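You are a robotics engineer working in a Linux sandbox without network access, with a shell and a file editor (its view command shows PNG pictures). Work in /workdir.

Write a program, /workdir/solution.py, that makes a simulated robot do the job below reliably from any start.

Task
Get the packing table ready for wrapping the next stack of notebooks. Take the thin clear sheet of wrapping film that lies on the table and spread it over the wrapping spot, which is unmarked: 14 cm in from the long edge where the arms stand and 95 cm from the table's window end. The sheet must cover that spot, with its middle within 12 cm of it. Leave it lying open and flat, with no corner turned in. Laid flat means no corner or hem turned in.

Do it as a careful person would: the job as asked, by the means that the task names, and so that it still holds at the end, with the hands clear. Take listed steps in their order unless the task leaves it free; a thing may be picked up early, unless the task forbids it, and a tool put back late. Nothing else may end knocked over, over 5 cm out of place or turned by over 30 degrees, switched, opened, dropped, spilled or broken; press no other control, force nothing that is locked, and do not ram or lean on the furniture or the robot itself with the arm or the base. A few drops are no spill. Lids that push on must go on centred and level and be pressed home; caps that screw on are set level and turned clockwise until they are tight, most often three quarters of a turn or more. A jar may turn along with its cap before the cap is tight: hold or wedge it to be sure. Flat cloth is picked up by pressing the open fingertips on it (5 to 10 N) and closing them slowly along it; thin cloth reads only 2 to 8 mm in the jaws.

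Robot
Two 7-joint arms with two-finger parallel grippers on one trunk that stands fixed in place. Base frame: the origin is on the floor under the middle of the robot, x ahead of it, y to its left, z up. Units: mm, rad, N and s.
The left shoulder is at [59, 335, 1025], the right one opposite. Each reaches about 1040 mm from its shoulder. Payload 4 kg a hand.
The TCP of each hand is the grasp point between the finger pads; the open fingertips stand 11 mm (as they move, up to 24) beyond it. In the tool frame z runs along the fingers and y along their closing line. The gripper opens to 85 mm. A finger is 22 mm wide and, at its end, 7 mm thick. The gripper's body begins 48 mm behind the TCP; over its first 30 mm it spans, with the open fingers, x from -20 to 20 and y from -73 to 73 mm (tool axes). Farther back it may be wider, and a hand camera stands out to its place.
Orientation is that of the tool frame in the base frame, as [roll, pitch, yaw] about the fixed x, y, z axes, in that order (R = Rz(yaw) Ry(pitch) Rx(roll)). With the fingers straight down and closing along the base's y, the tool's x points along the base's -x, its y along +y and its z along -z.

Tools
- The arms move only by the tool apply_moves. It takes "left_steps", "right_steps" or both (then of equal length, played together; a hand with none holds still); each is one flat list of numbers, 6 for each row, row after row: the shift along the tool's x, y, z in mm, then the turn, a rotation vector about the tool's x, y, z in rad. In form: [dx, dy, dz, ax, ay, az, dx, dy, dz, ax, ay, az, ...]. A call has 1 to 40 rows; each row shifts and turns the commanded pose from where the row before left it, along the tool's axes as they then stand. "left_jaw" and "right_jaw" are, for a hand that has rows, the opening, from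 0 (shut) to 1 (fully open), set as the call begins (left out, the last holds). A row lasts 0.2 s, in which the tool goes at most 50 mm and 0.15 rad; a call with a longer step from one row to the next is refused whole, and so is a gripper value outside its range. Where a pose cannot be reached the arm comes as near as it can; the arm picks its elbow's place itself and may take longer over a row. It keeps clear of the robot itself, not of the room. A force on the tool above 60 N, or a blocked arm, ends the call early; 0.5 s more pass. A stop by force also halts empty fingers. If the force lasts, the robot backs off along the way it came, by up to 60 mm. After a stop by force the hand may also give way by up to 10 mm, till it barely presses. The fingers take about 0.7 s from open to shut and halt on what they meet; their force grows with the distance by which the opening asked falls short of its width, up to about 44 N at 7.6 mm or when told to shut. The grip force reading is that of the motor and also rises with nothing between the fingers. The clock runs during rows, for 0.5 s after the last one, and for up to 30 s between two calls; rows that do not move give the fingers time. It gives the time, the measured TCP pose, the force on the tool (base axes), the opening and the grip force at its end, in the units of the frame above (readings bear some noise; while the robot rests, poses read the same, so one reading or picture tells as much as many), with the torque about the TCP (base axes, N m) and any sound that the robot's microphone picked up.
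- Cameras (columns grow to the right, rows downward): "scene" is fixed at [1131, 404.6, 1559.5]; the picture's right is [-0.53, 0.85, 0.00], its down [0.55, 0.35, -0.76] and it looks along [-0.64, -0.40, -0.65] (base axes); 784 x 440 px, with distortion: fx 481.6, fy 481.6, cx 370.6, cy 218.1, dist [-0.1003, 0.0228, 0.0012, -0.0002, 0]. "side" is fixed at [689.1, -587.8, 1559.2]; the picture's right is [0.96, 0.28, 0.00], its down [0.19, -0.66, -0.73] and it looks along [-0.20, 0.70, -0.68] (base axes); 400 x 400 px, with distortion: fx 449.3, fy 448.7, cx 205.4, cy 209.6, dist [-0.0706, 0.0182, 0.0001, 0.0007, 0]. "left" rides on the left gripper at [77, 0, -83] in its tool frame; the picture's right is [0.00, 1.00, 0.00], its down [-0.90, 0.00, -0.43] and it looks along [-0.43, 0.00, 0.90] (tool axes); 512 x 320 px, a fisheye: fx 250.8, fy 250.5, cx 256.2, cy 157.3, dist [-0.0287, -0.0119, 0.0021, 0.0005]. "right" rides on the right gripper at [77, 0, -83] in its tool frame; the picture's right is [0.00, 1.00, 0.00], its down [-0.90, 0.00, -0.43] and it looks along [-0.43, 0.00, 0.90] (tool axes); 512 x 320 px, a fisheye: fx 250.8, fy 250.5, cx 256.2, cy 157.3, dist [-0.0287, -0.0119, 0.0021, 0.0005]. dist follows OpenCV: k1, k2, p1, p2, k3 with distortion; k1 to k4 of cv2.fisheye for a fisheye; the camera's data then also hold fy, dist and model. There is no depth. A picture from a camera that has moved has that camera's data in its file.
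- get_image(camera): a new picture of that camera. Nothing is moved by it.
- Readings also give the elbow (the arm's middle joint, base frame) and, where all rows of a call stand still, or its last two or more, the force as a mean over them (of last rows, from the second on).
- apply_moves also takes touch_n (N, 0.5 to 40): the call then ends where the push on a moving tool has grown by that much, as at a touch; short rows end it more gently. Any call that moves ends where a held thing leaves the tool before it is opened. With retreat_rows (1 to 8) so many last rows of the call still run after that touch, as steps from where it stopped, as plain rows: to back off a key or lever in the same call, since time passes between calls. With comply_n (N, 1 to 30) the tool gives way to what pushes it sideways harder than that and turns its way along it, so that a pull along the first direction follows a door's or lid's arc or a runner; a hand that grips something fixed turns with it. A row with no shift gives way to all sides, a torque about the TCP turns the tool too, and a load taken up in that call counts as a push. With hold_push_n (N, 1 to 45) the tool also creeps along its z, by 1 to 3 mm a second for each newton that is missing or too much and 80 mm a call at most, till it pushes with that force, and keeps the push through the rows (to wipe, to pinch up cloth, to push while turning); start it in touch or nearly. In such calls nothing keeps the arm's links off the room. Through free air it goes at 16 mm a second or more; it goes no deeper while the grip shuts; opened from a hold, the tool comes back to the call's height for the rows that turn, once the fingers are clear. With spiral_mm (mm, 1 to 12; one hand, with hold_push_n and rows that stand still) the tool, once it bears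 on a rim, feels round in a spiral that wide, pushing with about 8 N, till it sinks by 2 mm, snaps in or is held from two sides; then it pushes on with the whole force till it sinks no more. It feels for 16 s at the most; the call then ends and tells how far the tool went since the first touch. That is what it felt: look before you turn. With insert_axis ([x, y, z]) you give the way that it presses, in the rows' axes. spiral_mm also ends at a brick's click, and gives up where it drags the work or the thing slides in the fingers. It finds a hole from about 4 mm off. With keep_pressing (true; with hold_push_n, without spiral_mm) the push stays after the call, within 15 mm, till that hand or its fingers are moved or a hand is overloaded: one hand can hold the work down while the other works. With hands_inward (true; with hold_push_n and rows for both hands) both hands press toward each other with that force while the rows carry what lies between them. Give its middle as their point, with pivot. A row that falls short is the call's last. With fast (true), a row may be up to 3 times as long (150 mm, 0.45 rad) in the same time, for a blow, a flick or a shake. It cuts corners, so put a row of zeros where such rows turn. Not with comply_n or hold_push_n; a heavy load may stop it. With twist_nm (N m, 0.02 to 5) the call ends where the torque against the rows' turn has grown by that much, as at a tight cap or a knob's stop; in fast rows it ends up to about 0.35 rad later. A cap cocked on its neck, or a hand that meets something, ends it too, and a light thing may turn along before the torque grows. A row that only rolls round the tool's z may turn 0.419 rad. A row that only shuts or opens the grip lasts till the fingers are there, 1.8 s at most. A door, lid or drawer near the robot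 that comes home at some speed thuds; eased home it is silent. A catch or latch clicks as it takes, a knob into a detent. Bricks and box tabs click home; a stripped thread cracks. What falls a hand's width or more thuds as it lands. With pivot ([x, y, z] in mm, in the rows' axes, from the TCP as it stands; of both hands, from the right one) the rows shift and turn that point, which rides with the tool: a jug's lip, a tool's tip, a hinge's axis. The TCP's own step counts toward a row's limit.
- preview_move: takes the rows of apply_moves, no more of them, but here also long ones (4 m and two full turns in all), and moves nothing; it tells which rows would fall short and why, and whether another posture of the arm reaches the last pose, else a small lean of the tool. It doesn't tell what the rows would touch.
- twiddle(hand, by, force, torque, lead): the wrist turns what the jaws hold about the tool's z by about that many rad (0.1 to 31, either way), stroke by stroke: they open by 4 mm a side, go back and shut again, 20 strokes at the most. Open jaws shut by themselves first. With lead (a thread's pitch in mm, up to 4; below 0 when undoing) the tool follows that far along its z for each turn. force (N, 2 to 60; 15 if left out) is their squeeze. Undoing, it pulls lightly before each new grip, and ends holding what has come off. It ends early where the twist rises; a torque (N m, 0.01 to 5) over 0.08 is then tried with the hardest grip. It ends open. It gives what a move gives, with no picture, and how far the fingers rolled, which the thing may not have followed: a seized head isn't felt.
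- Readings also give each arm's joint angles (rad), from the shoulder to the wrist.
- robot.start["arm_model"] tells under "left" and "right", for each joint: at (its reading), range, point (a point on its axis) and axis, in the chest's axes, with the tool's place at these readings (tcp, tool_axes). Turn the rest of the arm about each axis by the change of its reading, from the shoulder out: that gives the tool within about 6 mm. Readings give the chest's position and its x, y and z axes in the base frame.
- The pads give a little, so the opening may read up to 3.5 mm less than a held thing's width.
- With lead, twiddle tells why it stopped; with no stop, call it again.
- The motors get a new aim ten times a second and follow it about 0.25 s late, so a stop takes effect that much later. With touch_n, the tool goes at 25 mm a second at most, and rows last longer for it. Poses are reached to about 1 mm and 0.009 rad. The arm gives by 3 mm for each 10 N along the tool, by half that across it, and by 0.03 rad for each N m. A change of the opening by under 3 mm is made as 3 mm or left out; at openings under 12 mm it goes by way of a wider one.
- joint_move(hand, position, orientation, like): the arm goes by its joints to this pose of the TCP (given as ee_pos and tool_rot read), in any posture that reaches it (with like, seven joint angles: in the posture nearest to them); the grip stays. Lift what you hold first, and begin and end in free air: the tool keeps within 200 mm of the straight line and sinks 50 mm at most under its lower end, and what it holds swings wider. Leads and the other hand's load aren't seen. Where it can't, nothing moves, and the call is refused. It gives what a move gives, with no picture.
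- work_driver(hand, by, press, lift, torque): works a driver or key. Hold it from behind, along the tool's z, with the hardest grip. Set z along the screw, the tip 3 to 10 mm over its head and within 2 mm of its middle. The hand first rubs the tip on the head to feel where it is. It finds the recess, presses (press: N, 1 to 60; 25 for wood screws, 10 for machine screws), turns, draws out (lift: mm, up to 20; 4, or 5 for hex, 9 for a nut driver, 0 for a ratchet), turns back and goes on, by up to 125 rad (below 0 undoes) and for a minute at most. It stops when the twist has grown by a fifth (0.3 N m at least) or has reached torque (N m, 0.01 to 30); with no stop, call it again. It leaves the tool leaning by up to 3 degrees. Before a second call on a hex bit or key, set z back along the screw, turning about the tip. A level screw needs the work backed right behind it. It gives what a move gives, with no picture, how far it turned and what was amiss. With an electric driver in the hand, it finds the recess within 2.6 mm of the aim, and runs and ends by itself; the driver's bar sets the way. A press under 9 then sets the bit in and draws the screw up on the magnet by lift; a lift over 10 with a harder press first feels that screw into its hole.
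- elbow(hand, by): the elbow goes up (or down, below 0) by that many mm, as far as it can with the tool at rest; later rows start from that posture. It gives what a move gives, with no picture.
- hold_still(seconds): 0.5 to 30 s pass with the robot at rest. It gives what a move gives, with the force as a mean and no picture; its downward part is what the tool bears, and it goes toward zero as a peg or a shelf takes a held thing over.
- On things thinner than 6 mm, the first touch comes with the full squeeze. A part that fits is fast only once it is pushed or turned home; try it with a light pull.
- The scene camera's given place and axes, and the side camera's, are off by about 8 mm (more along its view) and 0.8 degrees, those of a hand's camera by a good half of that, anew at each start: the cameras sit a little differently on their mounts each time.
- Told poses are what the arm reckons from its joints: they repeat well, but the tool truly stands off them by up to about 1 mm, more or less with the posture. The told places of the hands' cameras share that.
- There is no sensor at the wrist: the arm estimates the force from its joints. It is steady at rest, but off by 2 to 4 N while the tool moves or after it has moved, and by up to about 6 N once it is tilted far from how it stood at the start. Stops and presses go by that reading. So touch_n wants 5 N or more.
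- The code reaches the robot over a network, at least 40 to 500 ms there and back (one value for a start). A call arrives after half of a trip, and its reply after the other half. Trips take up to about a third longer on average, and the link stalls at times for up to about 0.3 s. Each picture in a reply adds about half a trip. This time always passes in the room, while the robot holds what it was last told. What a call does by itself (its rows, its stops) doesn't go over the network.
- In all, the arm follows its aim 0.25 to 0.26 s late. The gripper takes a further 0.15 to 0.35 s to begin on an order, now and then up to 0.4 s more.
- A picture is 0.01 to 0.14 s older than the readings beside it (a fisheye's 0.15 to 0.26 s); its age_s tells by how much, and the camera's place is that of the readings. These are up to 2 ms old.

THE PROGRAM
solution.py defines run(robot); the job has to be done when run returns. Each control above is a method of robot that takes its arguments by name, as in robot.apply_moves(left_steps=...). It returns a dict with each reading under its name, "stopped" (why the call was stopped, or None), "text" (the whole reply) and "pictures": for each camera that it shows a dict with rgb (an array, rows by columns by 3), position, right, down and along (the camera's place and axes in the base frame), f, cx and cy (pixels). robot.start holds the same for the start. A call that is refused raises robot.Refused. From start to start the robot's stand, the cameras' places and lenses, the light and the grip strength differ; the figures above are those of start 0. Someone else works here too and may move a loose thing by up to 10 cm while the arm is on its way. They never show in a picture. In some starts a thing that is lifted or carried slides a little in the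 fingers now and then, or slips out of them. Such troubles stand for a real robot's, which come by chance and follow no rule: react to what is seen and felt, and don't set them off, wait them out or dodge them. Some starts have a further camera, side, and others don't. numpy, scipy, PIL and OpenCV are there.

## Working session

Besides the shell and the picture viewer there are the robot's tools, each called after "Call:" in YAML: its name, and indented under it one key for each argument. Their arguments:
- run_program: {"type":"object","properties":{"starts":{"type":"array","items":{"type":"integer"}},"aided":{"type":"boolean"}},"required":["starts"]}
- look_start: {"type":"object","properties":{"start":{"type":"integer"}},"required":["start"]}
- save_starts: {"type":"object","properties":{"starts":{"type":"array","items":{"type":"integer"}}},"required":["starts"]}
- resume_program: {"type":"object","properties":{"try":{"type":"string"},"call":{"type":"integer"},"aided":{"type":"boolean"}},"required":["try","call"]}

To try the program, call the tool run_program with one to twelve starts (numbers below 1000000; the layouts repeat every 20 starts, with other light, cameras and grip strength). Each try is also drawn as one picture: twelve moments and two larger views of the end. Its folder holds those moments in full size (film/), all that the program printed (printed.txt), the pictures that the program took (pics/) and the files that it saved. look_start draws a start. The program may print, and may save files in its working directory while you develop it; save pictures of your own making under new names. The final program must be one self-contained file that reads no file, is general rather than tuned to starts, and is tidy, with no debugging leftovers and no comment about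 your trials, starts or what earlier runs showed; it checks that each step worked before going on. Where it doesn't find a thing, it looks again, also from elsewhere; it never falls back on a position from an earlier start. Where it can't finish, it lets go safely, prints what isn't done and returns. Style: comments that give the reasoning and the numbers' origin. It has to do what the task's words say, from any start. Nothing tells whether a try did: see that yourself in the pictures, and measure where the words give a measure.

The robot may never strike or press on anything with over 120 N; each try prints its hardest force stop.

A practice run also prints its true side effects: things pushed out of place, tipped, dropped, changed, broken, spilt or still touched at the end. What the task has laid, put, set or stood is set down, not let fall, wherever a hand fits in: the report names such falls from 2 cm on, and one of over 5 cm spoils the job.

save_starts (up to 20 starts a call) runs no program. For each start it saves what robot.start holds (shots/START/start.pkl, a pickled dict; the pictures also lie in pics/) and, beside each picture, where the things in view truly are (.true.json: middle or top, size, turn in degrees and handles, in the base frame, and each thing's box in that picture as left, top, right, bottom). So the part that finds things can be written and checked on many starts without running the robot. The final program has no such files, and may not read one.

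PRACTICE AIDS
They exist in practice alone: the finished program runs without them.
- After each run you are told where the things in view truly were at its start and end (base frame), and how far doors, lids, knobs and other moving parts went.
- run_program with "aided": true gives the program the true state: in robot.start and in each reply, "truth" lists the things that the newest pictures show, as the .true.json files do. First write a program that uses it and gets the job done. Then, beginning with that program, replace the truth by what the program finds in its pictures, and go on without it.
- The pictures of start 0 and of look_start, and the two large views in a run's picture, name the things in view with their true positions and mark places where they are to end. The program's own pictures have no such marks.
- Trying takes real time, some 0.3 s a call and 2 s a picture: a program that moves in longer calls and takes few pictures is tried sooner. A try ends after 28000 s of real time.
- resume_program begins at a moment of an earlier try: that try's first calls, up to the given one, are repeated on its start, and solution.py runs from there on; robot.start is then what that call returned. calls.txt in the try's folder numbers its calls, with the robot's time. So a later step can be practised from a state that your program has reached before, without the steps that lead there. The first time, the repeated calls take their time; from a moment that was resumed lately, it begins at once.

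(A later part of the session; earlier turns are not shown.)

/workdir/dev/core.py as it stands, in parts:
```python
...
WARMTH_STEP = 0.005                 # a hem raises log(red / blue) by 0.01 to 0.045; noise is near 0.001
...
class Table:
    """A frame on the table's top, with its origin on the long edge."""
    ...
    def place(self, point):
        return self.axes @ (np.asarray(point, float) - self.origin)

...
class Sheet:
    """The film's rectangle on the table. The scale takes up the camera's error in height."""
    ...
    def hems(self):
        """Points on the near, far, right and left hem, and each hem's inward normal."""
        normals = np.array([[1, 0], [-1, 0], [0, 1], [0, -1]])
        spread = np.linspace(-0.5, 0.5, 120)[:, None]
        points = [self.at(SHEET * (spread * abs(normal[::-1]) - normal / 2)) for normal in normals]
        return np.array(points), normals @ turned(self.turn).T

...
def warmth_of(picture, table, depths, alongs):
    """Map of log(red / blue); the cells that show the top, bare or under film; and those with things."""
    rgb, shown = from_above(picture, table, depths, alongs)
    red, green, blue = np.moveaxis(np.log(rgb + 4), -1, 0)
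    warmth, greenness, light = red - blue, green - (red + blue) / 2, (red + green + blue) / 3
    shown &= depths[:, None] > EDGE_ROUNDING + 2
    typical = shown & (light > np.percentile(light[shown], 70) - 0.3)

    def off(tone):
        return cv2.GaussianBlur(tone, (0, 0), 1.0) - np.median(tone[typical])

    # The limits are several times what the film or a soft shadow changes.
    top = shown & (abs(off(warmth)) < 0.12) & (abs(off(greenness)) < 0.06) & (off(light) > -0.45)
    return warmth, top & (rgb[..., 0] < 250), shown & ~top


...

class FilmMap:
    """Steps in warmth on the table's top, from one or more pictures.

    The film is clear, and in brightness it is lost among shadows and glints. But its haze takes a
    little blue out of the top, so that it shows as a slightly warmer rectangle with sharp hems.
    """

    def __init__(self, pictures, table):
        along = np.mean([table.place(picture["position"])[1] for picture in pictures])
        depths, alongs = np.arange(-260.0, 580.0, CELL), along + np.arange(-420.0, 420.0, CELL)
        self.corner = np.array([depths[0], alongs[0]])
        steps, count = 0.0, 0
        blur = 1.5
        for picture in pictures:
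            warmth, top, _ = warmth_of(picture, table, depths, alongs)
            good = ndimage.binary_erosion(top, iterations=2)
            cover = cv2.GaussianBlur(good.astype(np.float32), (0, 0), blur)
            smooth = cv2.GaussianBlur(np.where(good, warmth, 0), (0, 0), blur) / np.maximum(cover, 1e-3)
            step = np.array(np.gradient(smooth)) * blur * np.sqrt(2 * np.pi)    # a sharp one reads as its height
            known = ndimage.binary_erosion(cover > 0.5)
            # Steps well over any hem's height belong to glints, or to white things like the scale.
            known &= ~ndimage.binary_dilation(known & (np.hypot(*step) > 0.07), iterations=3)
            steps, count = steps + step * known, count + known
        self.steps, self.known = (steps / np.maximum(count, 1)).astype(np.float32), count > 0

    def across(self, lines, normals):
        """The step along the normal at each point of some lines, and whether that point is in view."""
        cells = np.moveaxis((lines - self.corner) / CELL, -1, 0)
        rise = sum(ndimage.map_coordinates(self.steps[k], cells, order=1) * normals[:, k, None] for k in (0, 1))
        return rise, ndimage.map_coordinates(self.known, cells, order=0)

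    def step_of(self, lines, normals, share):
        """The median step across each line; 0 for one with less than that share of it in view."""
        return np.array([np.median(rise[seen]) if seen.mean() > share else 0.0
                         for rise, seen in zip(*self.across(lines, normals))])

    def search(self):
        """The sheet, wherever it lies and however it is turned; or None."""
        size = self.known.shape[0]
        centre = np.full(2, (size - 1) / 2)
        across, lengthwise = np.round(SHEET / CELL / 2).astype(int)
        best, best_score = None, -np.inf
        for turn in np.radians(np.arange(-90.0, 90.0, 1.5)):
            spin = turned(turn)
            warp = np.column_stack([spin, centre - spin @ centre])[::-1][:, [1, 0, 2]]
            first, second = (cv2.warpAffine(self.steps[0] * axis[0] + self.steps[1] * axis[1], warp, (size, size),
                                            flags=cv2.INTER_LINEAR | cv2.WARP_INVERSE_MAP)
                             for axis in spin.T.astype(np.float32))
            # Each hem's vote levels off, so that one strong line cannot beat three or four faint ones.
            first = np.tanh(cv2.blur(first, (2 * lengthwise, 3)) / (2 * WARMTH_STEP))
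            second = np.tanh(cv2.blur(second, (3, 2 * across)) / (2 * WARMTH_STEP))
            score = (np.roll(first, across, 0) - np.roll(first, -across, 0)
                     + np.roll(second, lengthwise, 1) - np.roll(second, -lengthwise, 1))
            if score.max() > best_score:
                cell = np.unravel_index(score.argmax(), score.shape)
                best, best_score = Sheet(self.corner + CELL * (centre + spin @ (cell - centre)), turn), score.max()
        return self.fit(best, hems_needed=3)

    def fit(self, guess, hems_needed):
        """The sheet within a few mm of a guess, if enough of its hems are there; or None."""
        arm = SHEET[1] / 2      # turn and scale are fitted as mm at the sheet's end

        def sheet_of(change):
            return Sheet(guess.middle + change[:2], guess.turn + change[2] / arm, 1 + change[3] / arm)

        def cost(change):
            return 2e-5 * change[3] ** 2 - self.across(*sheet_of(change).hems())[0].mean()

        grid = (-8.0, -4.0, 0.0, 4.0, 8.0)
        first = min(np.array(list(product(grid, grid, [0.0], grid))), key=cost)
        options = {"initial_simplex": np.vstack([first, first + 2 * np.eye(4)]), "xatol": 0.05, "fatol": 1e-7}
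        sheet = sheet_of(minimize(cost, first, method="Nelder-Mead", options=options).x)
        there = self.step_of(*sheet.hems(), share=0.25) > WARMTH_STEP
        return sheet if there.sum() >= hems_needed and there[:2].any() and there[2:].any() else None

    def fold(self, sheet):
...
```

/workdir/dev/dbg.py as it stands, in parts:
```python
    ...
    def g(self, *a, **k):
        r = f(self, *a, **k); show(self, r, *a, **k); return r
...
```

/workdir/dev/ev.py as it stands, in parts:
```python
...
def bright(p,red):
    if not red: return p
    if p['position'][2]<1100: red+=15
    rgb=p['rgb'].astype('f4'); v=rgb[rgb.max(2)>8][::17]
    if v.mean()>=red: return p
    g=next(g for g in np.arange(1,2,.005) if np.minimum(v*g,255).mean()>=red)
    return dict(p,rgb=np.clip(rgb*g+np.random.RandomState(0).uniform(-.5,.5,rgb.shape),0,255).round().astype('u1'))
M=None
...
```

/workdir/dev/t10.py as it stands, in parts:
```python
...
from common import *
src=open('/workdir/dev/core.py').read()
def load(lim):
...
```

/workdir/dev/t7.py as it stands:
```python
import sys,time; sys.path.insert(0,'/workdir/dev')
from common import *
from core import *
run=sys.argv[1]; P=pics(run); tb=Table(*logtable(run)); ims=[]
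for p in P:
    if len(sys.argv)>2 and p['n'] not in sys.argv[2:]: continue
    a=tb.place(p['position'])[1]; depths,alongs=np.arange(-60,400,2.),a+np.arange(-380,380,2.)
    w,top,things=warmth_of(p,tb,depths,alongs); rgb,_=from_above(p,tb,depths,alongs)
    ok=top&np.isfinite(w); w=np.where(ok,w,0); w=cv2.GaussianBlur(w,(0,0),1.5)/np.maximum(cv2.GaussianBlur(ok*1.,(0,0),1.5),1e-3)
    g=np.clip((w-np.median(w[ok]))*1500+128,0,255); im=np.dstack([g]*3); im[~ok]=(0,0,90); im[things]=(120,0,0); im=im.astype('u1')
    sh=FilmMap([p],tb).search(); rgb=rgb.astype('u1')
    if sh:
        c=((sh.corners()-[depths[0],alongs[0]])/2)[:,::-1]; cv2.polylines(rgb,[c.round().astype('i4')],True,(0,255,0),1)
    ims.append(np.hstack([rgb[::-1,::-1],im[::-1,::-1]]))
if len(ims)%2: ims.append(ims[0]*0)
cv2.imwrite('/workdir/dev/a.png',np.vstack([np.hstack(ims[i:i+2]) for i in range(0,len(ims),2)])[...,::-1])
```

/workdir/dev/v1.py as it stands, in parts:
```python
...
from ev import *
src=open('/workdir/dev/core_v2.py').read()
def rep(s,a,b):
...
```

```bash
cd /workdir && python - <<'E'
s=open('dev/core_v2.py').read()
def rep(a,b):
    global s
    assert s.count(a)==1,a
    s=s.replace(a,b)
rep("""    typical = shown & (light > np.percentile(light[shown], 70) - 0.3)
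""","""    typical = shown & (light > np.percentile(light[shown], 70) - 0.3)
    # The top is bluish. Where blue is overexposed it looks warmer and greener than it is.
    washed = rgb[..., 2] > 250
    if washed[typical].mean() < 0.95:
        typical &= ~washed
""")
rep("""    top = shown & (abs(off(warmth)) < 0.12) & (abs(off(greenness)) < 0.06) & (off(light) > -0.45)
""","""    plain = (off(warmth) < 0.12) & (abs(off(greenness)) < 0.06)
    top = shown & (plain | washed) & (off(warmth) > -0.12) & (off(light) > -0.45)
""")
rep("""class FilmMap:
""",'''def slope_of(tone, good, blur):
    """The gradient of a map, smoothed over its good cells alone."""
    total, cover = (cv2.GaussianBlur(np.where(good, part, 0.0), (0, 0), blur) for part in (tone, 1.0))
    return np.array(np.gradient(total / np.maximum(cover, 1e-3)))


class FilmMap:
''')
rep("""        blur = 1.5
""","""        fine, coarse = 1.5, 5.0     # blurs in cells: about a hem's width in a picture, and well over it
""")
rep("""            cover = cv2.GaussianBlur(good.astype(np.float32), (0, 0), blur)
            smooth = cv2.GaussianBlur(np.where(good, warmth, 0), (0, 0), blur) / np.maximum(cover, 1e-3)
            step = np.array(np.gradient(smooth)) * blur * np.sqrt(2 * np.pi)    # a sharp one reads as its height
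            known = ndimage.binary_erosion(cover > 0.5)
""","""            # The soft slopes of shadows cancel, and a sharp step is scaled to read as its height.
            step = slope_of(warmth, good, fine) - slope_of(warmth, good, coarse)
            step *= np.sqrt(2 * np.pi) / (1 / fine - 1 / coarse)
            known = ndimage.binary_erosion(cv2.GaussianBlur(good.astype(np.float32), (0, 0), fine) > 0.5)
""")
rep("""            score = (np.roll(first, across, 0) - np.roll(first, -across, 0)
""","""            # The near hem counts half: an overhanging sheet bows up at the edge, and that looks alike.
            score = (np.roll(first, across, 0) / 2 - np.roll(first, -across, 0)
""")
rep("""        there = self.step_of(*sheet.hems(), share=0.25) > WARMTH_STEP
        return sheet if there.sum() >= hems_needed and there[:2].any() and there[2:].any() else None
""","""        near, far, right, left = there = self.step_of(*sheet.hems(), share=0.25) > WARMTH_STEP
        far_hidden = self.across(*sheet.hems())[1][1].mean() < 0.5
        placed = (far or near and far_hidden) and (right or left)
        return sheet if placed and there.sum() >= hems_needed else None
""")
open('dev/core.py','w').write(s)
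E
time python dev/ev.py dev/core.py
```

```text
dev/core.py red 0 | all n171 none 18 wrong 0 rms 1.0 | direct n91 none 1 wrong 0 rms 0.8 | neg 0 | pin ok 21/26 fooled 0 | fold med 5 max 15
     wrong: []
dev/core.py red 178 | all n171 none 51 wrong 2 rms 1.0 | direct n91 none 3 wrong 0 rms 0.9 | neg 0 | pin ok 20/26 fooled 0 | fold med 9 max 24
     wrong: [('100', '011', [3, 171]), ('104', '011', [5, 168])]
dev/core.py red 190 | all n165 none 103 wrong 0 rms 1.0 | direct n90 none 44 wrong 0 rms 1.1 | neg 0 | pin ok 18/26 fooled 7 | fold med 10 max 17
     wrong: []
real	1m51.142s
user	3m27.453s
sys	0m5.484s
```

```bash
cd /workdir && cat > dev/v6.py <<'E'
import sys; sys.path.insert(0,'/workdir/dev')
from ev import *
import core as M
for s in S:
    t=s['truth']
    if s['h']>200 or t is None: continue
    F=M.FilmMap([s['p']],M.Table(*s['table'])); g=M.Sheet(t[0]+[2,-2],t[1]); r=F.fit(g,2)
    print(s['run'][9:],s['p']['n'],t[0].round(),None if r is None else (r.middle-t[0]).round(1),(1000*F.step_of(*(r or M.Sheet(*t)).hems(),share=.25)).round(),F.across(*g.hems())[1].mean(1).round(1))
print('survey guesses')
for run in sorted({s['run'] for s in S}):
    Q=[s for s in S if s['run']==run]; tb=M.Table(*Q[0]['table'])
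    n=next(i for i,s in enumerate(Q) if tb.place(s['p']['position'])[1]<-780)+1; o=[]
    for red in (0,178,190):
        r=M.FilmMap([bright(s['p'],red) for s in Q[:n]],tb).search(); o.append(r and (r.middle-Q[0]['truth'][0]).round().tolist())
    print(run[9:],n,o)
E
python dev/v6.py
```

```text
100 021 [ 163. -556.] [ 1.6 -0.1] [ 0. 25. 18. 17.] [0.  1.  0.8 0.6]
105 023 [ 162. -557.] [-0.3  0.7] [ 0. 22. 25. 17.] [0.  1.  0.8 0.4]
113 021 [ 164. -564.] [-1.5 -0.8] [ 0. 23. 29. 18.] [0.  1.  0.7 0.4]
101 021 [ 163. -557.] [-0.3  0.6] [ 0. 27. 22. 25.] [0.  1.  0.8 0.5]
102 021 [ 163. -557.] [ 0.4 -0.5] [ 0. 27. 38. 14.] [0.  1.  0.6 0.6]
103 023 [ 163. -562.] [-1.5 -0. ] [ 0. 24. 18. 19.] [0.  1.  0.7 0.4]
104 021 [ 163. -564.] [-3.1  0.9] [ 0. 20. 24. 16.] [0.  1.  0.8 0.5]
106 020 [ 165. -566.] [-0.9 -1.9] [ 0. 13. 19. 10.] [0.  1.  0.8 0.4]
107 020 [ 165. -561.] [-4.   0.8] [ 0. 37. 34. 40.] [0.  0.9 0.7 0.4]
109 021 [ 164. -564.] [-1.8  0.4] [ 0. 25. 42. 16.] [0.  1.  0.7 0.6]
110 021 [ 164. -563.] [-1.7  0.8] [ 0. 21. 26. 20.] [0.  1.  0.8 0.6]
23 021 [ 163. -557.] [-0.1 -1.7] [ 0. 14. 29.  9.] [0.  1.  0.7 0.5]
23 060 [ 142. -634.] [0.9 0.7] [ 0. 12. 29.  7.] [0.  1.  0.7 0.5]
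24 020 [ 164. -560.] [1.  0.3] [ 0. 16. 19.  9.] [0.  1.  0.8 0.4]
24 056 [ 106. -765.] [ 3.9 -7.5] [ 0. 20. 21. -3.] [0.  1.  0.6 0.4]
35 030 [ 244. -502.] [-4.2 -4.6] [29.  0. 32.  0.] [0.3 0.  0.6 0. ]
35 039 [ 244. -502.] None [ 0.  0. 13.  1.] [0.1 0.  0.7 0.6]
25 021 [ 162. -557.] [ 0.  -1.7] [ 0. 28. 36. 22.] [0.  1.  0.7 0.8]
25 056 [  95. -647.] [-7.6 -2.9] [ 0. 27. 35. 17.] [0.  1.  0.6 0.8]
28 033 [ 152. -456.] [ 2.  -0.2] [ 0. 19. 16.  0.] [0.  0.7 0.5 0. ]
28 042 [ 152. -456.] [1.1 0.8] [ 0. 15. 11. 14.] [0.  0.8 0.6 0.5]
29 021 [ 164. -564.] [ 0.5 -1.3] [ 0. 26. 35. 16.] [0.  1.  0.8 0.6]
29 059 [ 117. -897.] [-0.6 -0.5] [ 0. 27. 29. 18.] [0.  1.  0.8 0.5]
33 022 [ 163. -566.] [ 6.6 -8.5] [ 0. 12. 13.  2.] [0.  1.  0.8 0.4]
33 065 [ 109. -860.] None [0. 5. 5. 1.] [0.  1.  0.4 0.6]
33 106 [ 136. -949.] [0.1 0.6] [ 0. 26. 14. 11.] [0.  0.5 0.8 0.6]
survey guesses
100 4 [[0.0, -0.0], [0.0, -0.0], [-0.0, -0.0]]
105 5 [[1.0, 0.0], [1.0, 0.0], [1.0, 1.0]]
113 4 [[0.0, -0.0], [1.0, -1.0], [0.0, 0.0]]
101 4 [[0.0, 0.0], [-0.0, 0.0], [-0.0, 0.0]]
102 4 [[-0.0, -0.0], [-0.0, -0.0], [-0.0, -1.0]]
103 5 [[1.0, 1.0], [1.0, 1.0], [1.0, 1.0]]Traceback (most recent call last):
  File "/workdir/dev/v6.py", line 14, in <module>
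    r=M.FilmMap([bright(s['p'],red) for s in Q[:n]],tb).search(); o.append(r and (r.middle-Q[0]['truth'][0]).round().tolist())
                 ~~~~~~^^^^^^^^^^^^
  File "/workdir/dev/ev.py", line 26, in bright
    g=next(g for g in np.arange(1,2,.005) if np.minimum(v*g,255).mean()>=red)
StopIteration
```

```bash
cd /workdir && cat dev/core.py dev/dbg.py > solution.py && python -c "import ast;ast.parse(open('solution.py').read())"
```

```text
(no output)
```

Call:
run_program:
  starts: [33,14,31,17,12,19]

```text
start 33: the program ran to its end; ended at 97 s after 42 calls; force stops 0; side effects: none; picture: runs/020_start33/film.png
truly, at the start (base frame, mm): wrapping film sheet middle [696.0, 284.0, 900.0], its own corners [[588.0, 464.0, 900.0], [550.0, 132.0, 900.0], [804.0, 103.0, 900.0], [843.0, 435.0, 900.0]], 100% lying open; wrapping spot top [641.0, -108.0, 900.0], turned -94.0 degrees; notebook cover middle [614.0, -439.0, 995.0], turned to -0.0 degrees (shut 0.0, open 185.0); spiral notebook middle [612.0, -439.0, 991.0], turned 175.0 degrees; notebook cover middle [614.0, -438.0, 979.0], turned to -0.0 degrees (shut 0.0, open 185.0); spiral notebook middle [612.0, -438.0, 975.0], turned 175.0 degrees; notebook cover middle [621.0, -440.0, 987.0], turned to -0.0 degrees (shut 0.0, open 185.0); spiral notebook middle [623.0, -440.0, 983.0], turned 175.0 degrees; notebook cover middle [620.0, -418.0, 947.0], turned to -0.0 degrees (shut 0.0, open 185.0); notebook cover middle [614.0, -437.0, 963.0], turned to -0.0 degrees (shut 0.0, open 185.0); spiral notebook middle [612.0, -436.0, 959.0], turned 175.0 degrees; spiral notebook middle [619.0, -438.0, 967.0], turned 174.0 degrees; spiral notebook middle [620.0, -420.0, 943.0], turned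 81.0 degrees; notebook cover middle [620.0, -422.0, 939.0], turned to -0.0 degrees (shut 0.0, open 185.0); notebook cover middle [617.0, -437.0, 955.0], turned to -0.0 degrees (shut 0.0, open 185.0); spiral notebook middle [620.0, -420.0, 935.0], turned 80.0 degrees
truly, at the end (base frame, mm): wrapping film sheet middle [645.0, -97.0, 900.0], its own corners [[528.0, 78.0, 900.0], [507.0, -256.0, 900.0], [762.0, -272.0, 900.0], [783.0, 62.0, 900.0]], 100% lying open; wrapping spot top [641.0, -108.0, 900.0], turned -94.0 degrees; spiral notebook middle [612.0, -439.0, 991.0], turned 175.0 degrees; notebook cover middle [614.0, -439.0, 995.0], turned to -0.0 degrees (shut 0.0, open 185.0); notebook cover middle [620.0, -418.0, 947.0], turned to -0.0 degrees (shut 0.0, open 185.0); spiral notebook middle [612.0, -438.0, 975.0], turned 175.0 degrees; notebook cover middle [614.0, -438.0, 979.0], turned to -0.0 degrees (shut 0.0, open 185.0); spiral notebook middle [620.0, -420.0, 943.0], turned 81.0 degrees; notebook cover middle [620.0, -422.0, 939.0], turned to -0.0 degrees (shut 0.0, open 185.0); notebook cover middle [621.0, -440.0, 987.0], turned to -0.0 degrees (shut 0.0, open 185.0); spiral notebook middle [620.0, -420.0, 935.0], turned 80.0 degrees; notebook cover middle [614.0, -437.0, 963.0], turned to -0.0 degrees (shut 0.0, open 185.0); spiral notebook middle [612.0, -436.0, 959.0], turned 175.0 degrees; notebook cover middle [617.0, -438.0, 971.0], turned to -0.0 degrees (shut 0.0, open 185.0); notebook cover middle [620.0, -418.0, 931.0], turned to -0.0 degrees (shut 0.0, open 185.0); spiral notebook middle [623.0, -440.0, 983.0], turned 175.0 degrees
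truly, parts that move: notebook cover turns from 0 (shut) to 185 (open) degrees: -0 at the start, -0 to -0 on the way, -0 at the end; notebook cover turns from 0 (shut) to 185 (open) degrees: -0 at the start, -0 to -0 on the way, -0 at the end; notebook cover turns from 0 (shut) to 185 (open) degrees: -0 at the start, -0 to -0 on the way, -0 at the end; notebook cover turns from 0 (shut) to 185 (open) degrees: -0 at the start, -0 to -0 on the way, -0 at the end; notebook cover turns from 0 (shut) to 185 (open) degrees: -0 at the start, -0 to -0 on the way, -0 at the end; notebook cover turns from 0 (shut) to 185 (open) degrees: -0 at the start, -0 to -0 on the way, -0 at the end; notebook cover turns from 0 (shut) to 185 (open) degrees: -0 at the start, -0 to -0 on the way, -0 at the end; notebook cover turns from 0 (shut) to 185 (open) degrees: -0 at the start, -0 to -0 on the way, -0 at the end
The sheet lies open and flat, its middle 5 mm from the spot.

start 14: the program ran to its end; ended at 87 s after 42 calls; force stops 0; side effects: none; picture: runs/020_start14/film.png
truly, at the start (base frame, mm): wrapping film sheet middle [681.0, 353.0, 900.0], its own corners [[566.0, 529.0, 900.0], [541.0, 196.0, 900.0], [796.0, 177.0, 900.0], [821.0, 510.0, 900.0]], 100% lying open; wrapping spot top [642.0, -40.0, 900.0], turned -92.0 degrees; notebook cover middle [628.0, -372.0, 995.0], turned to -0.0 degrees (shut 0.0, open 185.0); spiral notebook middle [626.0, -372.0, 991.0], turned 177.0 degrees; notebook cover middle [628.0, -371.0, 979.0], turned to -0.0 degrees (shut 0.0, open 185.0); spiral notebook middle [626.0, -371.0, 975.0], turned 177.0 degrees; notebook cover middle [634.0, -373.0, 987.0], turned to -0.0 degrees (shut 0.0, open 185.0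); spiral notebook middle [636.0, -373.0, 983.0], turned 178.0 degrees; notebook cover middle [630.0, -371.0, 971.0], turned to -0.0 degrees (shut 0.0, open 185.0); notebook cover middle [627.0, -370.0, 963.0], turned to -0.0 degrees (shut 0.0, open 185.0); notebook cover middle [633.0, -352.0, 947.0], turned to -0.0 degrees (shut 0.0, open 185.0); spiral notebook middle [626.0, -370.0, 959.0], turned 177.0 degrees; spiral notebook middle [632.0, -371.0, 967.0], turned 177.0 degrees; spiral notebook middle [633.0, -353.0, 943.0], turned 83.0 degrees; notebook cover middle [631.0, -370.0, 955.0], turned to -0.0 degrees (shut 0.0, open 185.0); spiral notebook middle [633.0, -353.0, 935.0], turned 82.0 degrees
truly, at the end (base frame, mm): wrapping film sheet middle [639.0, -36.0, 900.0], its own corners [[519.0, 136.0, 900.0], [504.0, -198.0, 900.0], [760.0, -209.0, 900.0], [774.0, 125.0, 900.0]], 100% lying open; wrapping spot top [642.0, -40.0, 900.0], turned -92.0 degrees; spiral notebook middle [626.0, -372.0, 991.0], turned 177.0 degrees; notebook cover middle [628.0, -372.0, 995.0], turned to -0.0 degrees (shut 0.0, open 185.0); spiral notebook middle [626.0, -371.0, 975.0], turned 177.0 degrees; notebook cover middle [628.0, -371.0, 979.0], turned to -0.0 degrees (shut 0.0, open 185.0); notebook cover middle [633.0, -352.0, 947.0], turned to -0.0 degrees (shut 0.0, open 185.0); notebook cover middle [634.0, -373.0, 987.0], turned to -0.0 degrees (shut 0.0, open 185.0); spiral notebook middle [633.0, -353.0, 943.0], turned 83.0 degrees; notebook cover middle [627.0, -370.0, 963.0], turned to -0.0 degrees (shut 0.0, open 185.0); notebook cover middle [630.0, -371.0, 971.0], turned to -0.0 degrees (shut 0.0, open 185.0); spiral notebook middle [626.0, -370.0, 959.0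], turned 177.0 degrees; spiral notebook middle [636.0, -373.0, 983.0], turned 178.0 degrees; spiral notebook middle [632.0, -371.0, 967.0], turned 177.0 degrees; spiral notebook middle [633.0, -353.0, 935.0], turned 82.0 degrees; notebook cover middle [633.0, -352.0, 931.0], turned to -0.0 degrees (shut 0.0, open 185.0)
truly, parts that move: notebook cover turns from 0 (shut) to 185 (open) degrees: -0 at the start, -0 to -0 on the way, -0 at the end; notebook cover turns from 0 (shut) to 185 (open) degrees: -0 at the start, -0 to -0 on the way, -0 at the end; notebook cover turns from 0 (shut) to 185 (open) degrees: -0 at the start, -0 to -0 on the way, -0 at the end; notebook cover turns from 0 (shut) to 185 (open) degrees: -0 at the start, -0 to -0 on the way, -0 at the end; notebook cover turns from 0 (shut) to 185 (open) degrees: -0 at the start, -0 to -0 on the way, -0 at the end; notebook cover turns from 0 (shut) to 185 (open) degrees: -0 at the start, -0 to -0 on the way, -0 at the end; notebook cover turns from 0 (shut) to 185 (open) degrees: -0 at the start, -0 to -0 on the way, -0 at the end; notebook cover turns from 0 (shut) to 185 (open) degrees: -0 at the start, -0 to -0 on the way, -0 at the end
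The sheet lies open and flat, its middle 6 mm from the spot.

start 31: the program ran to its end; ended at 100 s after 48 calls; force stops 0; side effects: none; picture: runs/020_start31/film.png
truly, at the start (base frame, mm): wrapping film sheet middle [706.0, 378.0, 900.0], its own corners [[579.0, 545.0, 900.0], [578.0, 211.0, 900.0], [834.0, 210.0, 900.0], [835.0, 544.0, 900.0]], 100% lying open; wrapping spot top [695.0, -17.0, 900.0], turned -88.0 degrees
truly, at the end (base frame, mm): wrapping film sheet middle [697.0, -9.0, 900.0], its own corners [[563.0, 154.0, 900.0], [574.0, -180.0, 900.0], [830.0, -171.0, 900.0], [819.0, 162.0, 900.0]], 100% lying open; wrapping spot top [695.0, -17.0, 900.0], turned -88.0 degrees; spiral notebook middle [703.0, -350.0, 991.0], turned -179.0 degrees; notebook cover middle [705.0, -349.0, 995.0], turned to -0.0 degrees (shut 0.0, open 185.0); spiral notebook middle [703.0, -348.0, 975.0], turned -179.0 degrees; notebook cover middle [705.0, -348.0, 979.0], turned to -0.0 degrees (shut 0.0, open 185.0); notebook cover middle [709.0, -328.0, 947.0], turned to -0.0 degrees (shut 0.0, open 185.0); spiral notebook middle [703.0, -347.0, 959.0], turned -179.0 degrees; notebook cover middle [705.0, -347.0, 963.0], turned to -0.0 degrees (shut 0.0, open 185.0); notebook cover middle [708.0, -348.0, 971.0], turned to -0.0 degrees (shut 0.0, open 185.0); notebook cover middle [712.0, -350.0, 987.0], turned to -0.0 degrees (shut 0.0, open 185.0); spiral notebook middle [709.0, -330.0, 943.0], turned 88.0 degrees; spiral notebook middle [714.0, -349.0, 983.0], turned -178.0 degrees; spiral notebook middle [709.0, -348.0, 967.0], turned -179.0 degrees; spiral notebook middle [709.0, -330.0, 935.0], turned 87.0 degrees; notebook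 cover middle [709.0, -329.0, 931.0], turned to -0.0 degrees (shut 0.0, open 185.0)
truly, parts that move: notebook cover turns from 0 (shut) to 185 (open) degrees: -0 at the start, -0 to -0 on the way, -0 at the end; notebook cover turns from 0 (shut) to 185 (open) degrees: -0 at the start, -0 to -0 on the way, -0 at the end; notebook cover turns from 0 (shut) to 185 (open) degrees: -0 at the start, -0 to -0 on the way, -0 at the end; notebook cover turns from 0 (shut) to 185 (open) degrees: -0 at the start, -0 to -0 on the way, -0 at the end; notebook cover turns from 0 (shut) to 185 (open) degrees: -0 at the start, -0 to -0 on the way, -0 at the end; notebook cover turns from 0 (shut) to 185 (open) degrees: -0 at the start, -0 to -0 on the way, -0 at the end; notebook cover turns from 0 (shut) to 185 (open) degrees: -0 at the start, -0 to -0 on the way, -0 at the end; bench scale tare button slides from 0 (shut) to 2 (open) mm: -0 at the start, -0 to -0 on the way, -0 at the end
The sheet lies open and flat, its middle 2 mm from the spot.

start 17: the program ran to its end; ended at 100 s after 51 calls; force stops 0; side effects: none; picture: runs/020_start17/film.png
truly, at the start (base frame, mm): wrapping film sheet middle [706.0, 414.0, 900.0], its own corners [[579.0, 582.0, 900.0], [576.0, 248.0, 900.0], [832.0, 246.0, 900.0], [835.0, 580.0, 900.0]], 100% lying open; wrapping spot top [692.0, 19.0, 900.0], turned -88.0 degrees; notebook cover middle [700.0, -313.0, 995.0], turned to -0.0 degrees (shut 0.0, open 185.0); spiral notebook middle [699.0, -313.0, 991.0], turned -179.0 degrees; notebook cover middle [700.0, -312.0, 979.0], turned to -0.0 degrees (shut 0.0, open 185.0); spiral notebook middle [699.0, -312.0, 975.0], turned -179.0 degrees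; notebook cover middle [707.0, -313.0, 987.0], turned to -0.0 degrees (shut 0.0, open 185.0); notebook cover middle [703.0, -312.0, 971.0], turned to -0.0 degrees (shut 0.0, open 185.0); notebook cover middle [700.0, -311.0, 963.0], turned to -0.0 degrees (shut 0.0, open 185.0); spiral notebook middle [698.0, -311.0, 959.0], turned -179.0 degrees; spiral notebook middle [709.0, -313.0, 983.0], turned -179.0 degrees; notebook cover middle [704.0, -292.0, 947.0], turned to -0.0 degrees (shut 0.0, open 185.0); spiral notebook middle [705.0, -312.0, 967.0], turned -179.0 degrees; spiral notebook middle [704.0, -294.0, 943.0], turned 87.0 degrees; notebook cover middle [703.0, -311.0, 955.0], turned to -0.0 degrees (shut 0.0, open 185.0); notebook cover middle [704.0, -295.0, 939.0], turned to -0.0 degrees (shut 0.0, open 185.0)
truly, at the end (base frame, mm): wrapping film sheet middle [694.0, 21.0, 900.0], its own corners [[564.0, 186.0, 900.0], [568.0, -147.0, 900.0], [824.0, -144.0, 900.0], [820.0, 190.0, 900.0]], 100% lying open; wrapping spot top [692.0, 19.0, 900.0], turned -88.0 degrees; spiral notebook middle [699.0, -313.0, 991.0], turned -179.0 degrees; notebook cover middle [700.0, -313.0, 995.0], turned to -0.0 degrees (shut 0.0, open 185.0); spiral notebook middle [699.0, -312.0, 975.0], turned -179.0 degrees; notebook cover middle [700.0, -312.0, 979.0], turned to -0.0 degrees (shut 0.0, open 185.0); spiral notebook middle [698.0, -311.0, 959.0], turned -179.0 degrees; notebook cover middle [700.0, -311.0, 963.0], turned to -0.0 degrees (shut 0.0, open 185.0); notebook cover middle [704.0, -292.0, 947.0], turned to -0.0 degrees (shut 0.0, open 185.0); notebook cover middle [707.0, -313.0, 987.0], turned to -0.0 degrees (shut 0.0, open 185.0); notebook cover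 middle [703.0, -312.0, 971.0], turned to -0.0 degrees (shut 0.0, open 185.0); spiral notebook middle [704.0, -294.0, 943.0], turned 87.0 degrees; spiral notebook middle [709.0, -313.0, 983.0], turned -179.0 degrees; spiral notebook middle [705.0, -312.0, 967.0], turned -179.0 degrees; notebook cover middle [704.0, -295.0, 939.0], turned to -0.0 degrees (shut 0.0, open 185.0); spiral notebook middle [704.0, -294.0, 935.0], turned 86.0 degrees
truly, parts that move: notebook cover turns from 0 (shut) to 185 (open) degrees: -0 at the start, -0 to -0 on the way, -0 at the end; notebook cover turns from 0 (shut) to 185 (open) degrees: -0 at the start, -0 to -0 on the way, -0 at the end; notebook cover turns from 0 (shut) to 185 (open) degrees: -0 at the start, -0 to -0 on the way, -0 at the end; notebook cover turns from 0 (shut) to 185 (open) degrees: -0 at the start, -0 to -0 on the way, -0 at the end; notebook cover turns from 0 (shut) to 185 (open) degrees: -0 at the start, -0 to -0 on the way, -0 at the end; notebook cover turns from 0 (shut) to 185 (open) degrees: -0 at the start, -0 to -0 on the way, -0 at the end; notebook cover turns from 0 (shut) to 185 (open) degrees: -0 at the start, -0 to -0 on the way, -0 at the end; notebook cover turns from 0 (shut) to 185 (open) degrees: -0 at the start, -0 to -0 on the way, -0 at the end
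The sheet lies open and flat, its middle 0 mm from the spot.

start 12: the program ran to its end; ended at 88 s after 40 calls; force stops 0; side effects: none; picture: runs/020_start12/film.png
truly, at the start (base frame, mm): wrapping film sheet middle [710.0, 393.0, 900.0], its own corners [[594.0, 569.0, 900.0], [569.0, 236.0, 900.0], [825.0, 217.0, 900.0], [850.0, 550.0, 900.0]], 100% lying open; wrapping spot top [670.0, 0.0, 900.0], turned -92.0 degrees; notebook cover middle [656.0, -332.0, 995.0], turned to -0.0 degrees (shut 0.0, open 185.0); spiral notebook middle [655.0, -332.0, 991.0], turned 177.0 degrees; notebook cover middle [656.0, -331.0, 979.0], turned to -0.0 degrees (shut 0.0, open 185.0); spiral notebook middle [655.0, -331.0, 975.0], turned 177.0 degrees; notebook cover middle [663.0, -333.0, 987.0], turned to -0.0 degrees (shut 0.0, open 185.0); spiral notebook middle [665.0, -333.0, 983.0], turned 178.0 degrees; notebook cover middle [659.0, -331.0, 971.0], turned to -0.0 degrees (shut 0.0, open 185.0); notebook cover middle [656.0, -330.0, 963.0], turned to -0.0 degrees (shut 0.0, open 185.0); spiral notebook middle [654.0, -330.0, 959.0], turned 177.0 degrees; spiral notebook middle [661.0, -331.0, 967.0], turned 177.0 degrees; notebook cover middle [662.0, -312.0, 947.0], turned to -0.0 degrees (shut 0.0, open 185.0); spiral notebook middle [662.0, -313.0, 943.0], turned 83.0 degrees; notebook cover middle [659.0, -330.0, 955.0], turned to -0.0 degrees (shut 0.0, open 185.0); spiral notebook middle [661.0, -330.0, 951.0], turned 177.0 degrees
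truly, at the end (base frame, mm): wrapping film sheet middle [670.0, 2.0, 900.0], its own corners [[545.0, 171.0, 900.0], [539.0, -163.0, 900.0], [795.0, -168.0, 900.0], [801.0, 166.0, 900.0]], 100% lying open; wrapping spot top [670.0, 0.0, 900.0], turned -92.0 degrees; spiral notebook middle [655.0, -332.0, 991.0], turned 177.0 degrees; notebook cover middle [656.0, -332.0, 995.0], turned to -0.0 degrees (shut 0.0, open 185.0); spiral notebook middle [655.0, -331.0, 975.0], turned 177.0 degrees; notebook cover middle [656.0, -331.0, 979.0], turned to -0.0 degrees (shut 0.0, open 185.0); notebook cover middle [663.0, -333.0, 987.0], turned to -0.0 degrees (shut 0.0, open 185.0); notebook cover middle [662.0, -312.0, 947.0], turned to -0.0 degrees (shut 0.0, open 185.0); notebook cover middle [656.0, -330.0, 963.0], turned to -0.0 degrees (shut 0.0, open 185.0); spiral notebook middle [654.0, -330.0, 959.0], turned 177.0 degrees; notebook cover middle [659.0, -331.0, 971.0], turned to -0.0 degrees (shut 0.0, open 185.0); spiral notebook middle [662.0, -313.0, 943.0], turned 83.0 degrees; spiral notebook middle [665.0, -333.0, 983.0], turned 178.0 degrees; spiral notebook middle [661.0, -331.0, 967.0], turned 177.0 degrees; spiral notebook middle [661.0, -313.0, 935.0], turned 82.0 degrees; notebook cover middle [659.0, -330.0, 955.0], turned to -0.0 degrees (shut 0.0, open 185.0)
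truly, parts that move: notebook cover turns from 0 (shut) to 185 (open) degrees: -0 at the start, -0 to -0 on the way, -0 at the end; notebook cover turns from 0 (shut) to 185 (open) degrees: -0 at the start, -0 to -0 on the way, -0 at the end; notebook cover turns from 0 (shut) to 185 (open) degrees: -0 at the start, -0 to -0 on the way, -0 at the end; notebook cover turns from 0 (shut) to 185 (open) degrees: -0 at the start, -0 to -0 on the way, -0 at the end; notebook cover turns from 0 (shut) to 185 (open) degrees: -0 at the start, -0 to -0 on the way, -0 at the end; notebook cover turns from 0 (shut) to 185 (open) degrees: -0 at the start, -0 to -0 on the way, -0 at the end; notebook cover turns from 0 (shut) to 185 (open) degrees: -0 at the start, -0 to -0 on the way, -0 at the end; notebook cover turns from 0 (shut) to 185 (open) degrees: -0 at the start, -0 to -0 on the way, -0 at the end
The sheet lies open and flat, its middle 2 mm from the spot.

start 19: the program ran to its end; ended at 81 s after 40 calls; force stops 0; side effects: none; picture: runs/020_start19/film.png
truly, at the start (base frame, mm): wrapping film sheet middle [691.0, 416.0, 900.0], its own corners [[560.0, 580.0, 900.0], [566.0, 246.0, 900.0], [822.0, 251.0, 900.0], [816.0, 585.0, 900.0]], 100% lying open; wrapping spot top [689.0, 21.0, 900.0], turned -87.0 degrees
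truly, at the end (base frame, mm): wrapping film sheet middle [689.0, 27.0, 900.0], its own corners [[550.0, 185.0, 900.0], [573.0, -148.0, 900.0], [828.0, -131.0, 900.0], [805.0, 202.0, 900.0]], 100% lying open; wrapping spot top [689.0, 21.0, 900.0], turned -87.0 degrees; spiral notebook middle [704.0, -311.0, 991.0], turned -177.0 degrees; notebook cover middle [705.0, -311.0, 995.0], turned to -0.0 degrees (shut 0.0, open 185.0); spiral notebook middle [704.0, -310.0, 975.0], turned -177.0 degrees; notebook cover middle [705.0, -310.0, 979.0], turned to -0.0 degrees (shut 0.0, open 185.0); spiral notebook middle [703.0, -309.0, 959.0], turned -178.0 degrees; notebook cover middle [709.0, -290.0, 947.0], turned to -0.0 degrees (shut 0.0, open 185.0); notebook cover middle [705.0, -309.0, 963.0], turned to -0.0 degrees (shut 0.0, open 185.0); notebook cover middle [712.0, -311.0, 987.0], turned to -0.0 degrees (shut 0.0, open 185.0); notebook cover middle [708.0, -310.0, 971.0], turned to -0.0 degrees (shut 0.0, open 185.0); spiral notebook middle [709.0, -292.0, 943.0], turned 89.0 degrees; spiral notebook middle [714.0, -311.0, 983.0], turned -177.0 degrees; spiral notebook middle [710.0, -310.0, 967.0], turned -178.0 degrees; spiral notebook middle [709.0, -292.0, 935.0], turned 88.0 degrees; notebook cover middle [708.0, -309.0, 955.0], turned to -0.0 degrees (shut 0.0, open 185.0)
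truly, parts that move: notebook cover turns from 0 (shut) to 185 (open) degrees: -0 at the start, -0 to -0 on the way, -0 at the end; notebook cover turns from 0 (shut) to 185 (open) degrees: -0 at the start, -0 to -0 on the way, -0 at the end; notebook cover turns from 0 (shut) to 185 (open) degrees: -0 at the start, -0 to -0 on the way, -0 at the end; notebook cover turns from 0 (shut) to 185 (open) degrees: -0 at the start, -0 to -0 on the way, -0 at the end; notebook cover turns from 0 (shut) to 185 (open) degrees: -0 at the start, -0 to -0 on the way, -0 at the end; notebook cover turns from 0 (shut) to 185 (open) degrees: -0 at the start, -0 to -0 on the way, -0 at the end; notebook cover turns from 0 (shut) to 185 (open) degrees: -0 at the start, -0 to -0 on the way, -0 at the end; bench scale tare button slides from 0 (shut) to 2 (open) mm: -0 at the start, -0 to -0 on the way, -0 at the end
The sheet lies open and flat, its middle 4 mm from the spot.
```

```bash
cd /workdir; cmp <(cat dev/core.py dev/dbg.py) solution.py && echo "solution = core + dbg"; for s in 33 14 31 17 12 19; do echo == $s; grep -v -e '   miss' -e posture runs/020_start$s/log.txt | cut -c1-130; done
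```

```text
solution = core + dbg
== 33
survey 4 [574.4 860.5 890. ] -4.27 spot [643.4 -97.3 890. ] aim [ 140. -950.]
   fit 3 None [10.  5. 13. 12.] [1. 1. 1. 1.]
   fit 3 None [ 3.  9.  4. 21.] [0.6 1.  1.  0.9]
   fit 3 (162.7 -562.3) -2.0deg sc1.006 [22. 13.  8. 17.] [0.6 1.  1.  0.9]
found (162.7 -562.3) -2.0deg sc1.006 base [694.8 287.7 890. ] t 36.6
   fit 2 (160.0 -561.2) -1.3deg sc1.034 [ 0.  7. 13. 11.] [0.  1.  0.8 0.5]
slid (96.8 -651.9) 0.0deg sc1.000 felt z 900.1
   fit 3 (97.2 -652.6) -0.0deg sc1.006 [ 0. 19.  7. 12.] [0.  1.  0.7 0.8]
found (97.2 -652.6) -0.0deg sc1.006 base [622.8 202.5 890. ] t 53.8
   holds True 1.6 [-1.8, 1.4, 0.9] [1.414, 1.134, 0.152, 1.21, 1.531, 1.052, -0.738]
   holds True 1.6 [-1.2, 0.9, 0.0] [1.412, 1.086, 0.145, 1.208, 1.508, 1.063, -0.679]
   holds True 1.6 [-1.5, 2.2, 0.7] [1.271, 0.778, 0.272, 2.253, 2.189, 1.091, -1.58]
laid (140.5 -949.6) -0.0deg sc1.000
   fit 3 (142.2 -945.7) 0.6deg sc1.009 [11. 41. 22. 24.] [0.5 0.7 0.8 1. ]
found (142.2 -945.7) 0.6deg sc1.009 base [645.9 -93.1 890. ] t 91.0
   fold 8
== 14
survey 4 [538.3 911.  892.9] -2.19 spot [641.9 -43.7 892.9] aim [ 140. -950.]
   fit 3 (162.9 -556.0) -2.2deg sc0.999 [18. 21. 29. 13.] [0.8 1.  1.  1. ]
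   fit 3 (161.4 -557.0) -2.1deg sc1.009 [24. 21. 18. 27.] [0.3 1.  1.  0.9]
found (161.4 -557.0) -2.1deg sc1.009 base [678.3 348.2 892.9] t 29.7
   fit 2 (163.9 -555.4) -1.7deg sc0.997 [ 0. 22. 27. 17.] [0.  1.  0.8 0.6]
slid (97.1 -651.2) 0.0deg sc1.000 felt z 900.3
   fit 3 None [ 0. 52. 34.  0.] [0.  0.5 0.7 0. ]
   fit 3 None [ 0.  9.  0. 35.] [0.  0.1 0.  0.3]
   fit 3 None [ 0. 53. 34.  0.] [0.  0.5 0.7 0. ]
   fit 2 (99.9 -653.2) -0.0deg sc0.985 [ 0. 52. 35.  0.] [0.  0.6 0.7 0. ]
found (99.9 -653.2) -0.0deg sc0.985 base [613.2 254.4 892.9] t 47.5
   holds True 1.5 [0.0, 0.2, 1.2] [1.445, 1.107, 0.164, 1.281, 1.559, 1.033, -0.794]
   holds True 1.5 [1.0, -0.5, -1.5] [1.442, 1.054, 0.157, 1.285, 1.539, 1.037, -0.73]
   holds True 1.5 [0.5, 0.9, 1.3] [1.278, 0.78, 0.271, 2.302, 2.234, 1.129, -1.625]
laid (139.7 -950.1) -0.0deg sc1.000
   fit 3 (135.2 -945.7) -0.0deg sc1.006 [ 0. 26. 14. 24.] [0.  1.  0.9 1. ]
found (135.2 -945.7) -0.0deg sc1.006 base [637.3 -39.2 892.9] t 82.2
   fold 3
== 31
survey 4 [520.4 937.5 889.6] 2.18 spot [696.4  -6.5 889.6] aim [ 140. -950.]
   fit 3 (163.3 -562.8) -1.8deg sc1.002 [17. 18. 20. 17.] [1. 1. 1. 1.]
   fit 3 (163.4 -563.5) -1.7deg sc1.001 [24. 23. 20. 20.] [0.7 1.  1.  1. ]
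found (163.4 -563.5) -1.7deg sc1.001 base [705.1 380.6 889.6] t 31.3
   fit 2 (162.0 -564.8) -1.3deg sc1.009 [ 0. 24. 25. 23.] [0.  1.  0.8 0.6]
slid (96.1 -648.4) 0.0deg sc1.000 felt z 899.0
   fit 3 (94.6 -643.0) 2.1deg sc0.997 [ 0. 27. 21. 20.] [0.  1.  0.8 0.8]
found (94.6 -643.0) 2.1deg sc0.997 base [639.4 298.6 889.6] t 47.2
   holds True 1.6 [1.0, 1.2, -0.4] [1.389, 1.103, 0.166, 1.3, 1.676, 0.953, -0.833]
   holds True 1.6 [2.4, 2.7, -0.4] [1.381, 1.044, 0.161, 1.318, 1.665, 0.935, -0.787]
   holds True 1.6 [1.7, 2.2, 0.6] [1.079, 0.784, 0.264, 2.241, 2.499, 1.103, -1.641]
laid (140.3 -950.5) 2.1deg sc1.000
   fit 3 (139.7 -945.3) 4.4deg sc0.998 [12. 23. 18. 21.] [0.1 0.8 0.9 0.9]
found (139.7 -945.3) 4.4deg sc0.998 base [695.9  -1.8 889.6] t 81.5
   fit 2 (137.5 -946.3) 4.5deg sc1.012 [ 0. 29. 22. 23.] [0.  0.9 0.8 0.7]
slid (140.0 -950.0) 0.0deg sc1.000 felt z 899.7
   fit 3 (140.0 -948.5) 0.0deg sc1.000 [15. 25. 17. 21.] [0.5 1.  0.9 1. ]
found (140.0 -948.5) 0.0deg sc1.000 base [696.3  -5.  889.6] t 94.4
   fold 4
== 17
survey 5 [528.8 969.3 895.7] 1.70 spot [696.8  23.9 895.7] aim [ 140. -950.]
   fit 3 (162.7 -556.7) -2.0deg sc1.002 [19. 13. 14. 13.] [1. 1. 1. 1.]
   fit 3 (162.5 -554.8) -1.7deg sc1.000 [25. 15. 12. 19.] [0.6 1.  1.  1. ]
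found (162.5 -554.8) -1.7deg sc1.000 base [707.6 419.6 895.7] t 32.7
   fit 2 (163.4 -557.1) -1.6deg sc1.003 [ 0. 20. 15. 19.] [0.  1.  0.8 0.6]
slid (96.0 -668.5) 0.0deg sc1.000 felt z 899.9
   fit 3 (97.8 -669.1) -3.8deg sc0.999 [ 0. 17. 16. 21.] [0.  1.  0.7 0.9]
found (97.8 -669.1) -3.8deg sc0.999 base [646.4 303.4 895.7] t 49.3
   fit 2 (96.7 -669.4) -4.1deg sc1.006 [ 0. 21. 15. 17.] [0.  1.  0.6 0.6]
slid (95.9 -669.1) 0.0deg sc1.000 felt z 900.1
   fit 3 (93.7 -670.7) -1.2deg sc1.005 [ 0. 17. 14. 19.] [0.  1.  0.7 0.8]
found (93.7 -670.7) -1.2deg sc1.005 base [642.3 301.7 895.7] t 62.8
   holds True 1.5 [1.2, -1.4, -0.3] [1.372, 1.093, 0.154, 1.323, 1.698, 0.953, -0.855]
   holds True 1.5 [0.6, -1.8, -1.3] [1.368, 1.035, 0.148, 1.335, 1.679, 0.949, -0.801]
   holds True 1.5 [0.3, -1.4, -1.2] [1.101, 0.784, 0.258, 2.183, 2.443, 1.058, -1.585]
laid (140.5 -949.3) -1.2deg sc1.000
   fit 3 (139.7 -950.0) -1.0deg sc1.000 [17. 20. 10. 18.] [0.5 1.  0.9 1. ]
found (139.7 -950.0) -1.0deg sc1.000 base [696.6  23.9 895.7] t 95.2
   fold 6
== 12
survey 4 [565.7 956.2 900. ] -2.19 spot [669.3   1.6 900. ] aim [ 140. -950.]
   fit 3 (163.0 -556.5) -2.1deg sc1.005 [15. 12. 10. 10.] [1. 1. 1. 1.]
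   fit 3 (163.2 -557.5) -2.3deg sc1.008 [17. 13. 10. 15.] [0.6 1.  1.  1. ]
found (163.2 -557.5) -2.3deg sc1.008 base [707.5 392.9 900. ] t 31.2
   fit 2 (163.7 -555.7) -2.0deg sc1.009 [ 0. 16. 11. 14.] [0.  0.9 0.7 0.4]
slid (97.1 -658.1) 0.0deg sc1.000 felt z 899.9
   fit 3 (95.2 -657.2) 0.0deg sc1.006 [ 0. 14.  7. 15.] [0.  1.  0.8 0.8]
found (95.2 -657.2) 0.0deg sc1.006 base [635.8 295.9 900. ] t 48.1
   holds True 1.6 [1.3, -0.2, 3.0] [1.41, 1.126, 0.18, 1.241, 1.566, 1.0, -0.77]
   holds True 1.6 [2.8, 2.2, 2.2] [1.407, 1.072, 0.175, 1.25, 1.55, 1.0, -0.716]
   holds True 1.6 [0.9, 0.1, 2.4] [1.211, 0.782, 0.284, 2.222, 2.286, 1.07, -1.585]
laid (139.6 -950.7) 0.0deg sc1.000
   fit 3 (137.7 -950.2) 1.1deg sc1.012 [-6. 33. 11. 16.] [0.1 1.  1.  1. ]
found (137.7 -950.2) 1.1deg sc1.012 base [667.    1.5 900. ] t 82.8
   fold 8
== 19
survey 4 [494.3 964.8 903. ] 3.29 spot [688.6  24.4 903. ] aim [ 140. -950.]
   fit 3 (164.4 -558.8) -2.2deg sc1.010 [25. 23. 14. 12.] [1. 1. 1. 1.]
   fit 3 (163.4 -559.1) -2.1deg sc1.007 [28. 24. 21. 25.] [0.7 1.  1.  1. ]
found (163.4 -559.1) -2.1deg sc1.007 base [689.6 416.  903. ] t 26.8
   fit 2 (162.2 -559.3) -2.4deg sc1.026 [ 0. 30. 40. 20.] [0.  1.  0.5 0.6]
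slid (96.9 -663.8) 0.0deg sc1.000 felt z 900.2
   fit 3 (94.5 -663.5) -0.0deg sc1.012 [ 0. 27. 20. 31.] [0.  1.  0.8 0.8]
found (94.5 -663.5) -0.0deg sc1.012 base [626.7 307.8 903. ] t 41.9
   holds True 1.2 [-1.7, -2.1, -0.3] [1.403, 1.079, 0.168, 1.365, 1.714, 0.949, -0.885]
   holds True 1.2 [-1.4, -2.8, -1.6] [1.4, 1.019, 0.164, 1.382, 1.705, 0.937, -0.838]
   holds True 1.2 [-1.3, -2.3, 0.4] [1.11, 0.787, 0.269, 2.227, 2.489, 1.091, -1.635]
laid (139.9 -949.3) -0.0deg sc1.000
   fit 3 (140.5 -946.5) 0.5deg sc1.005 [ 3. 19. 13. 25.] [0.4 1.  1.  1. ]
found (140.5 -946.5) 0.5deg sc1.005 base [688.9  27.9 903. ] t 76.5
   fold 5
```

```bash
cd /workdir && ls runs/020_start14/pics | grep left.png | tr '\n' ' '; python dev/t7.py 020_start14 $(ls runs/020_start14/pics | grep left.png | cut -c1-3 | tail -7 | head -6 | tr '\n' ' ')
```

```text
000_left.png 006_left.png 008_left.png 011_left.png 013_left.png 016_left.png 021_left.png 028_left.png 030_left.png 052_left.png 054_left.png 
```

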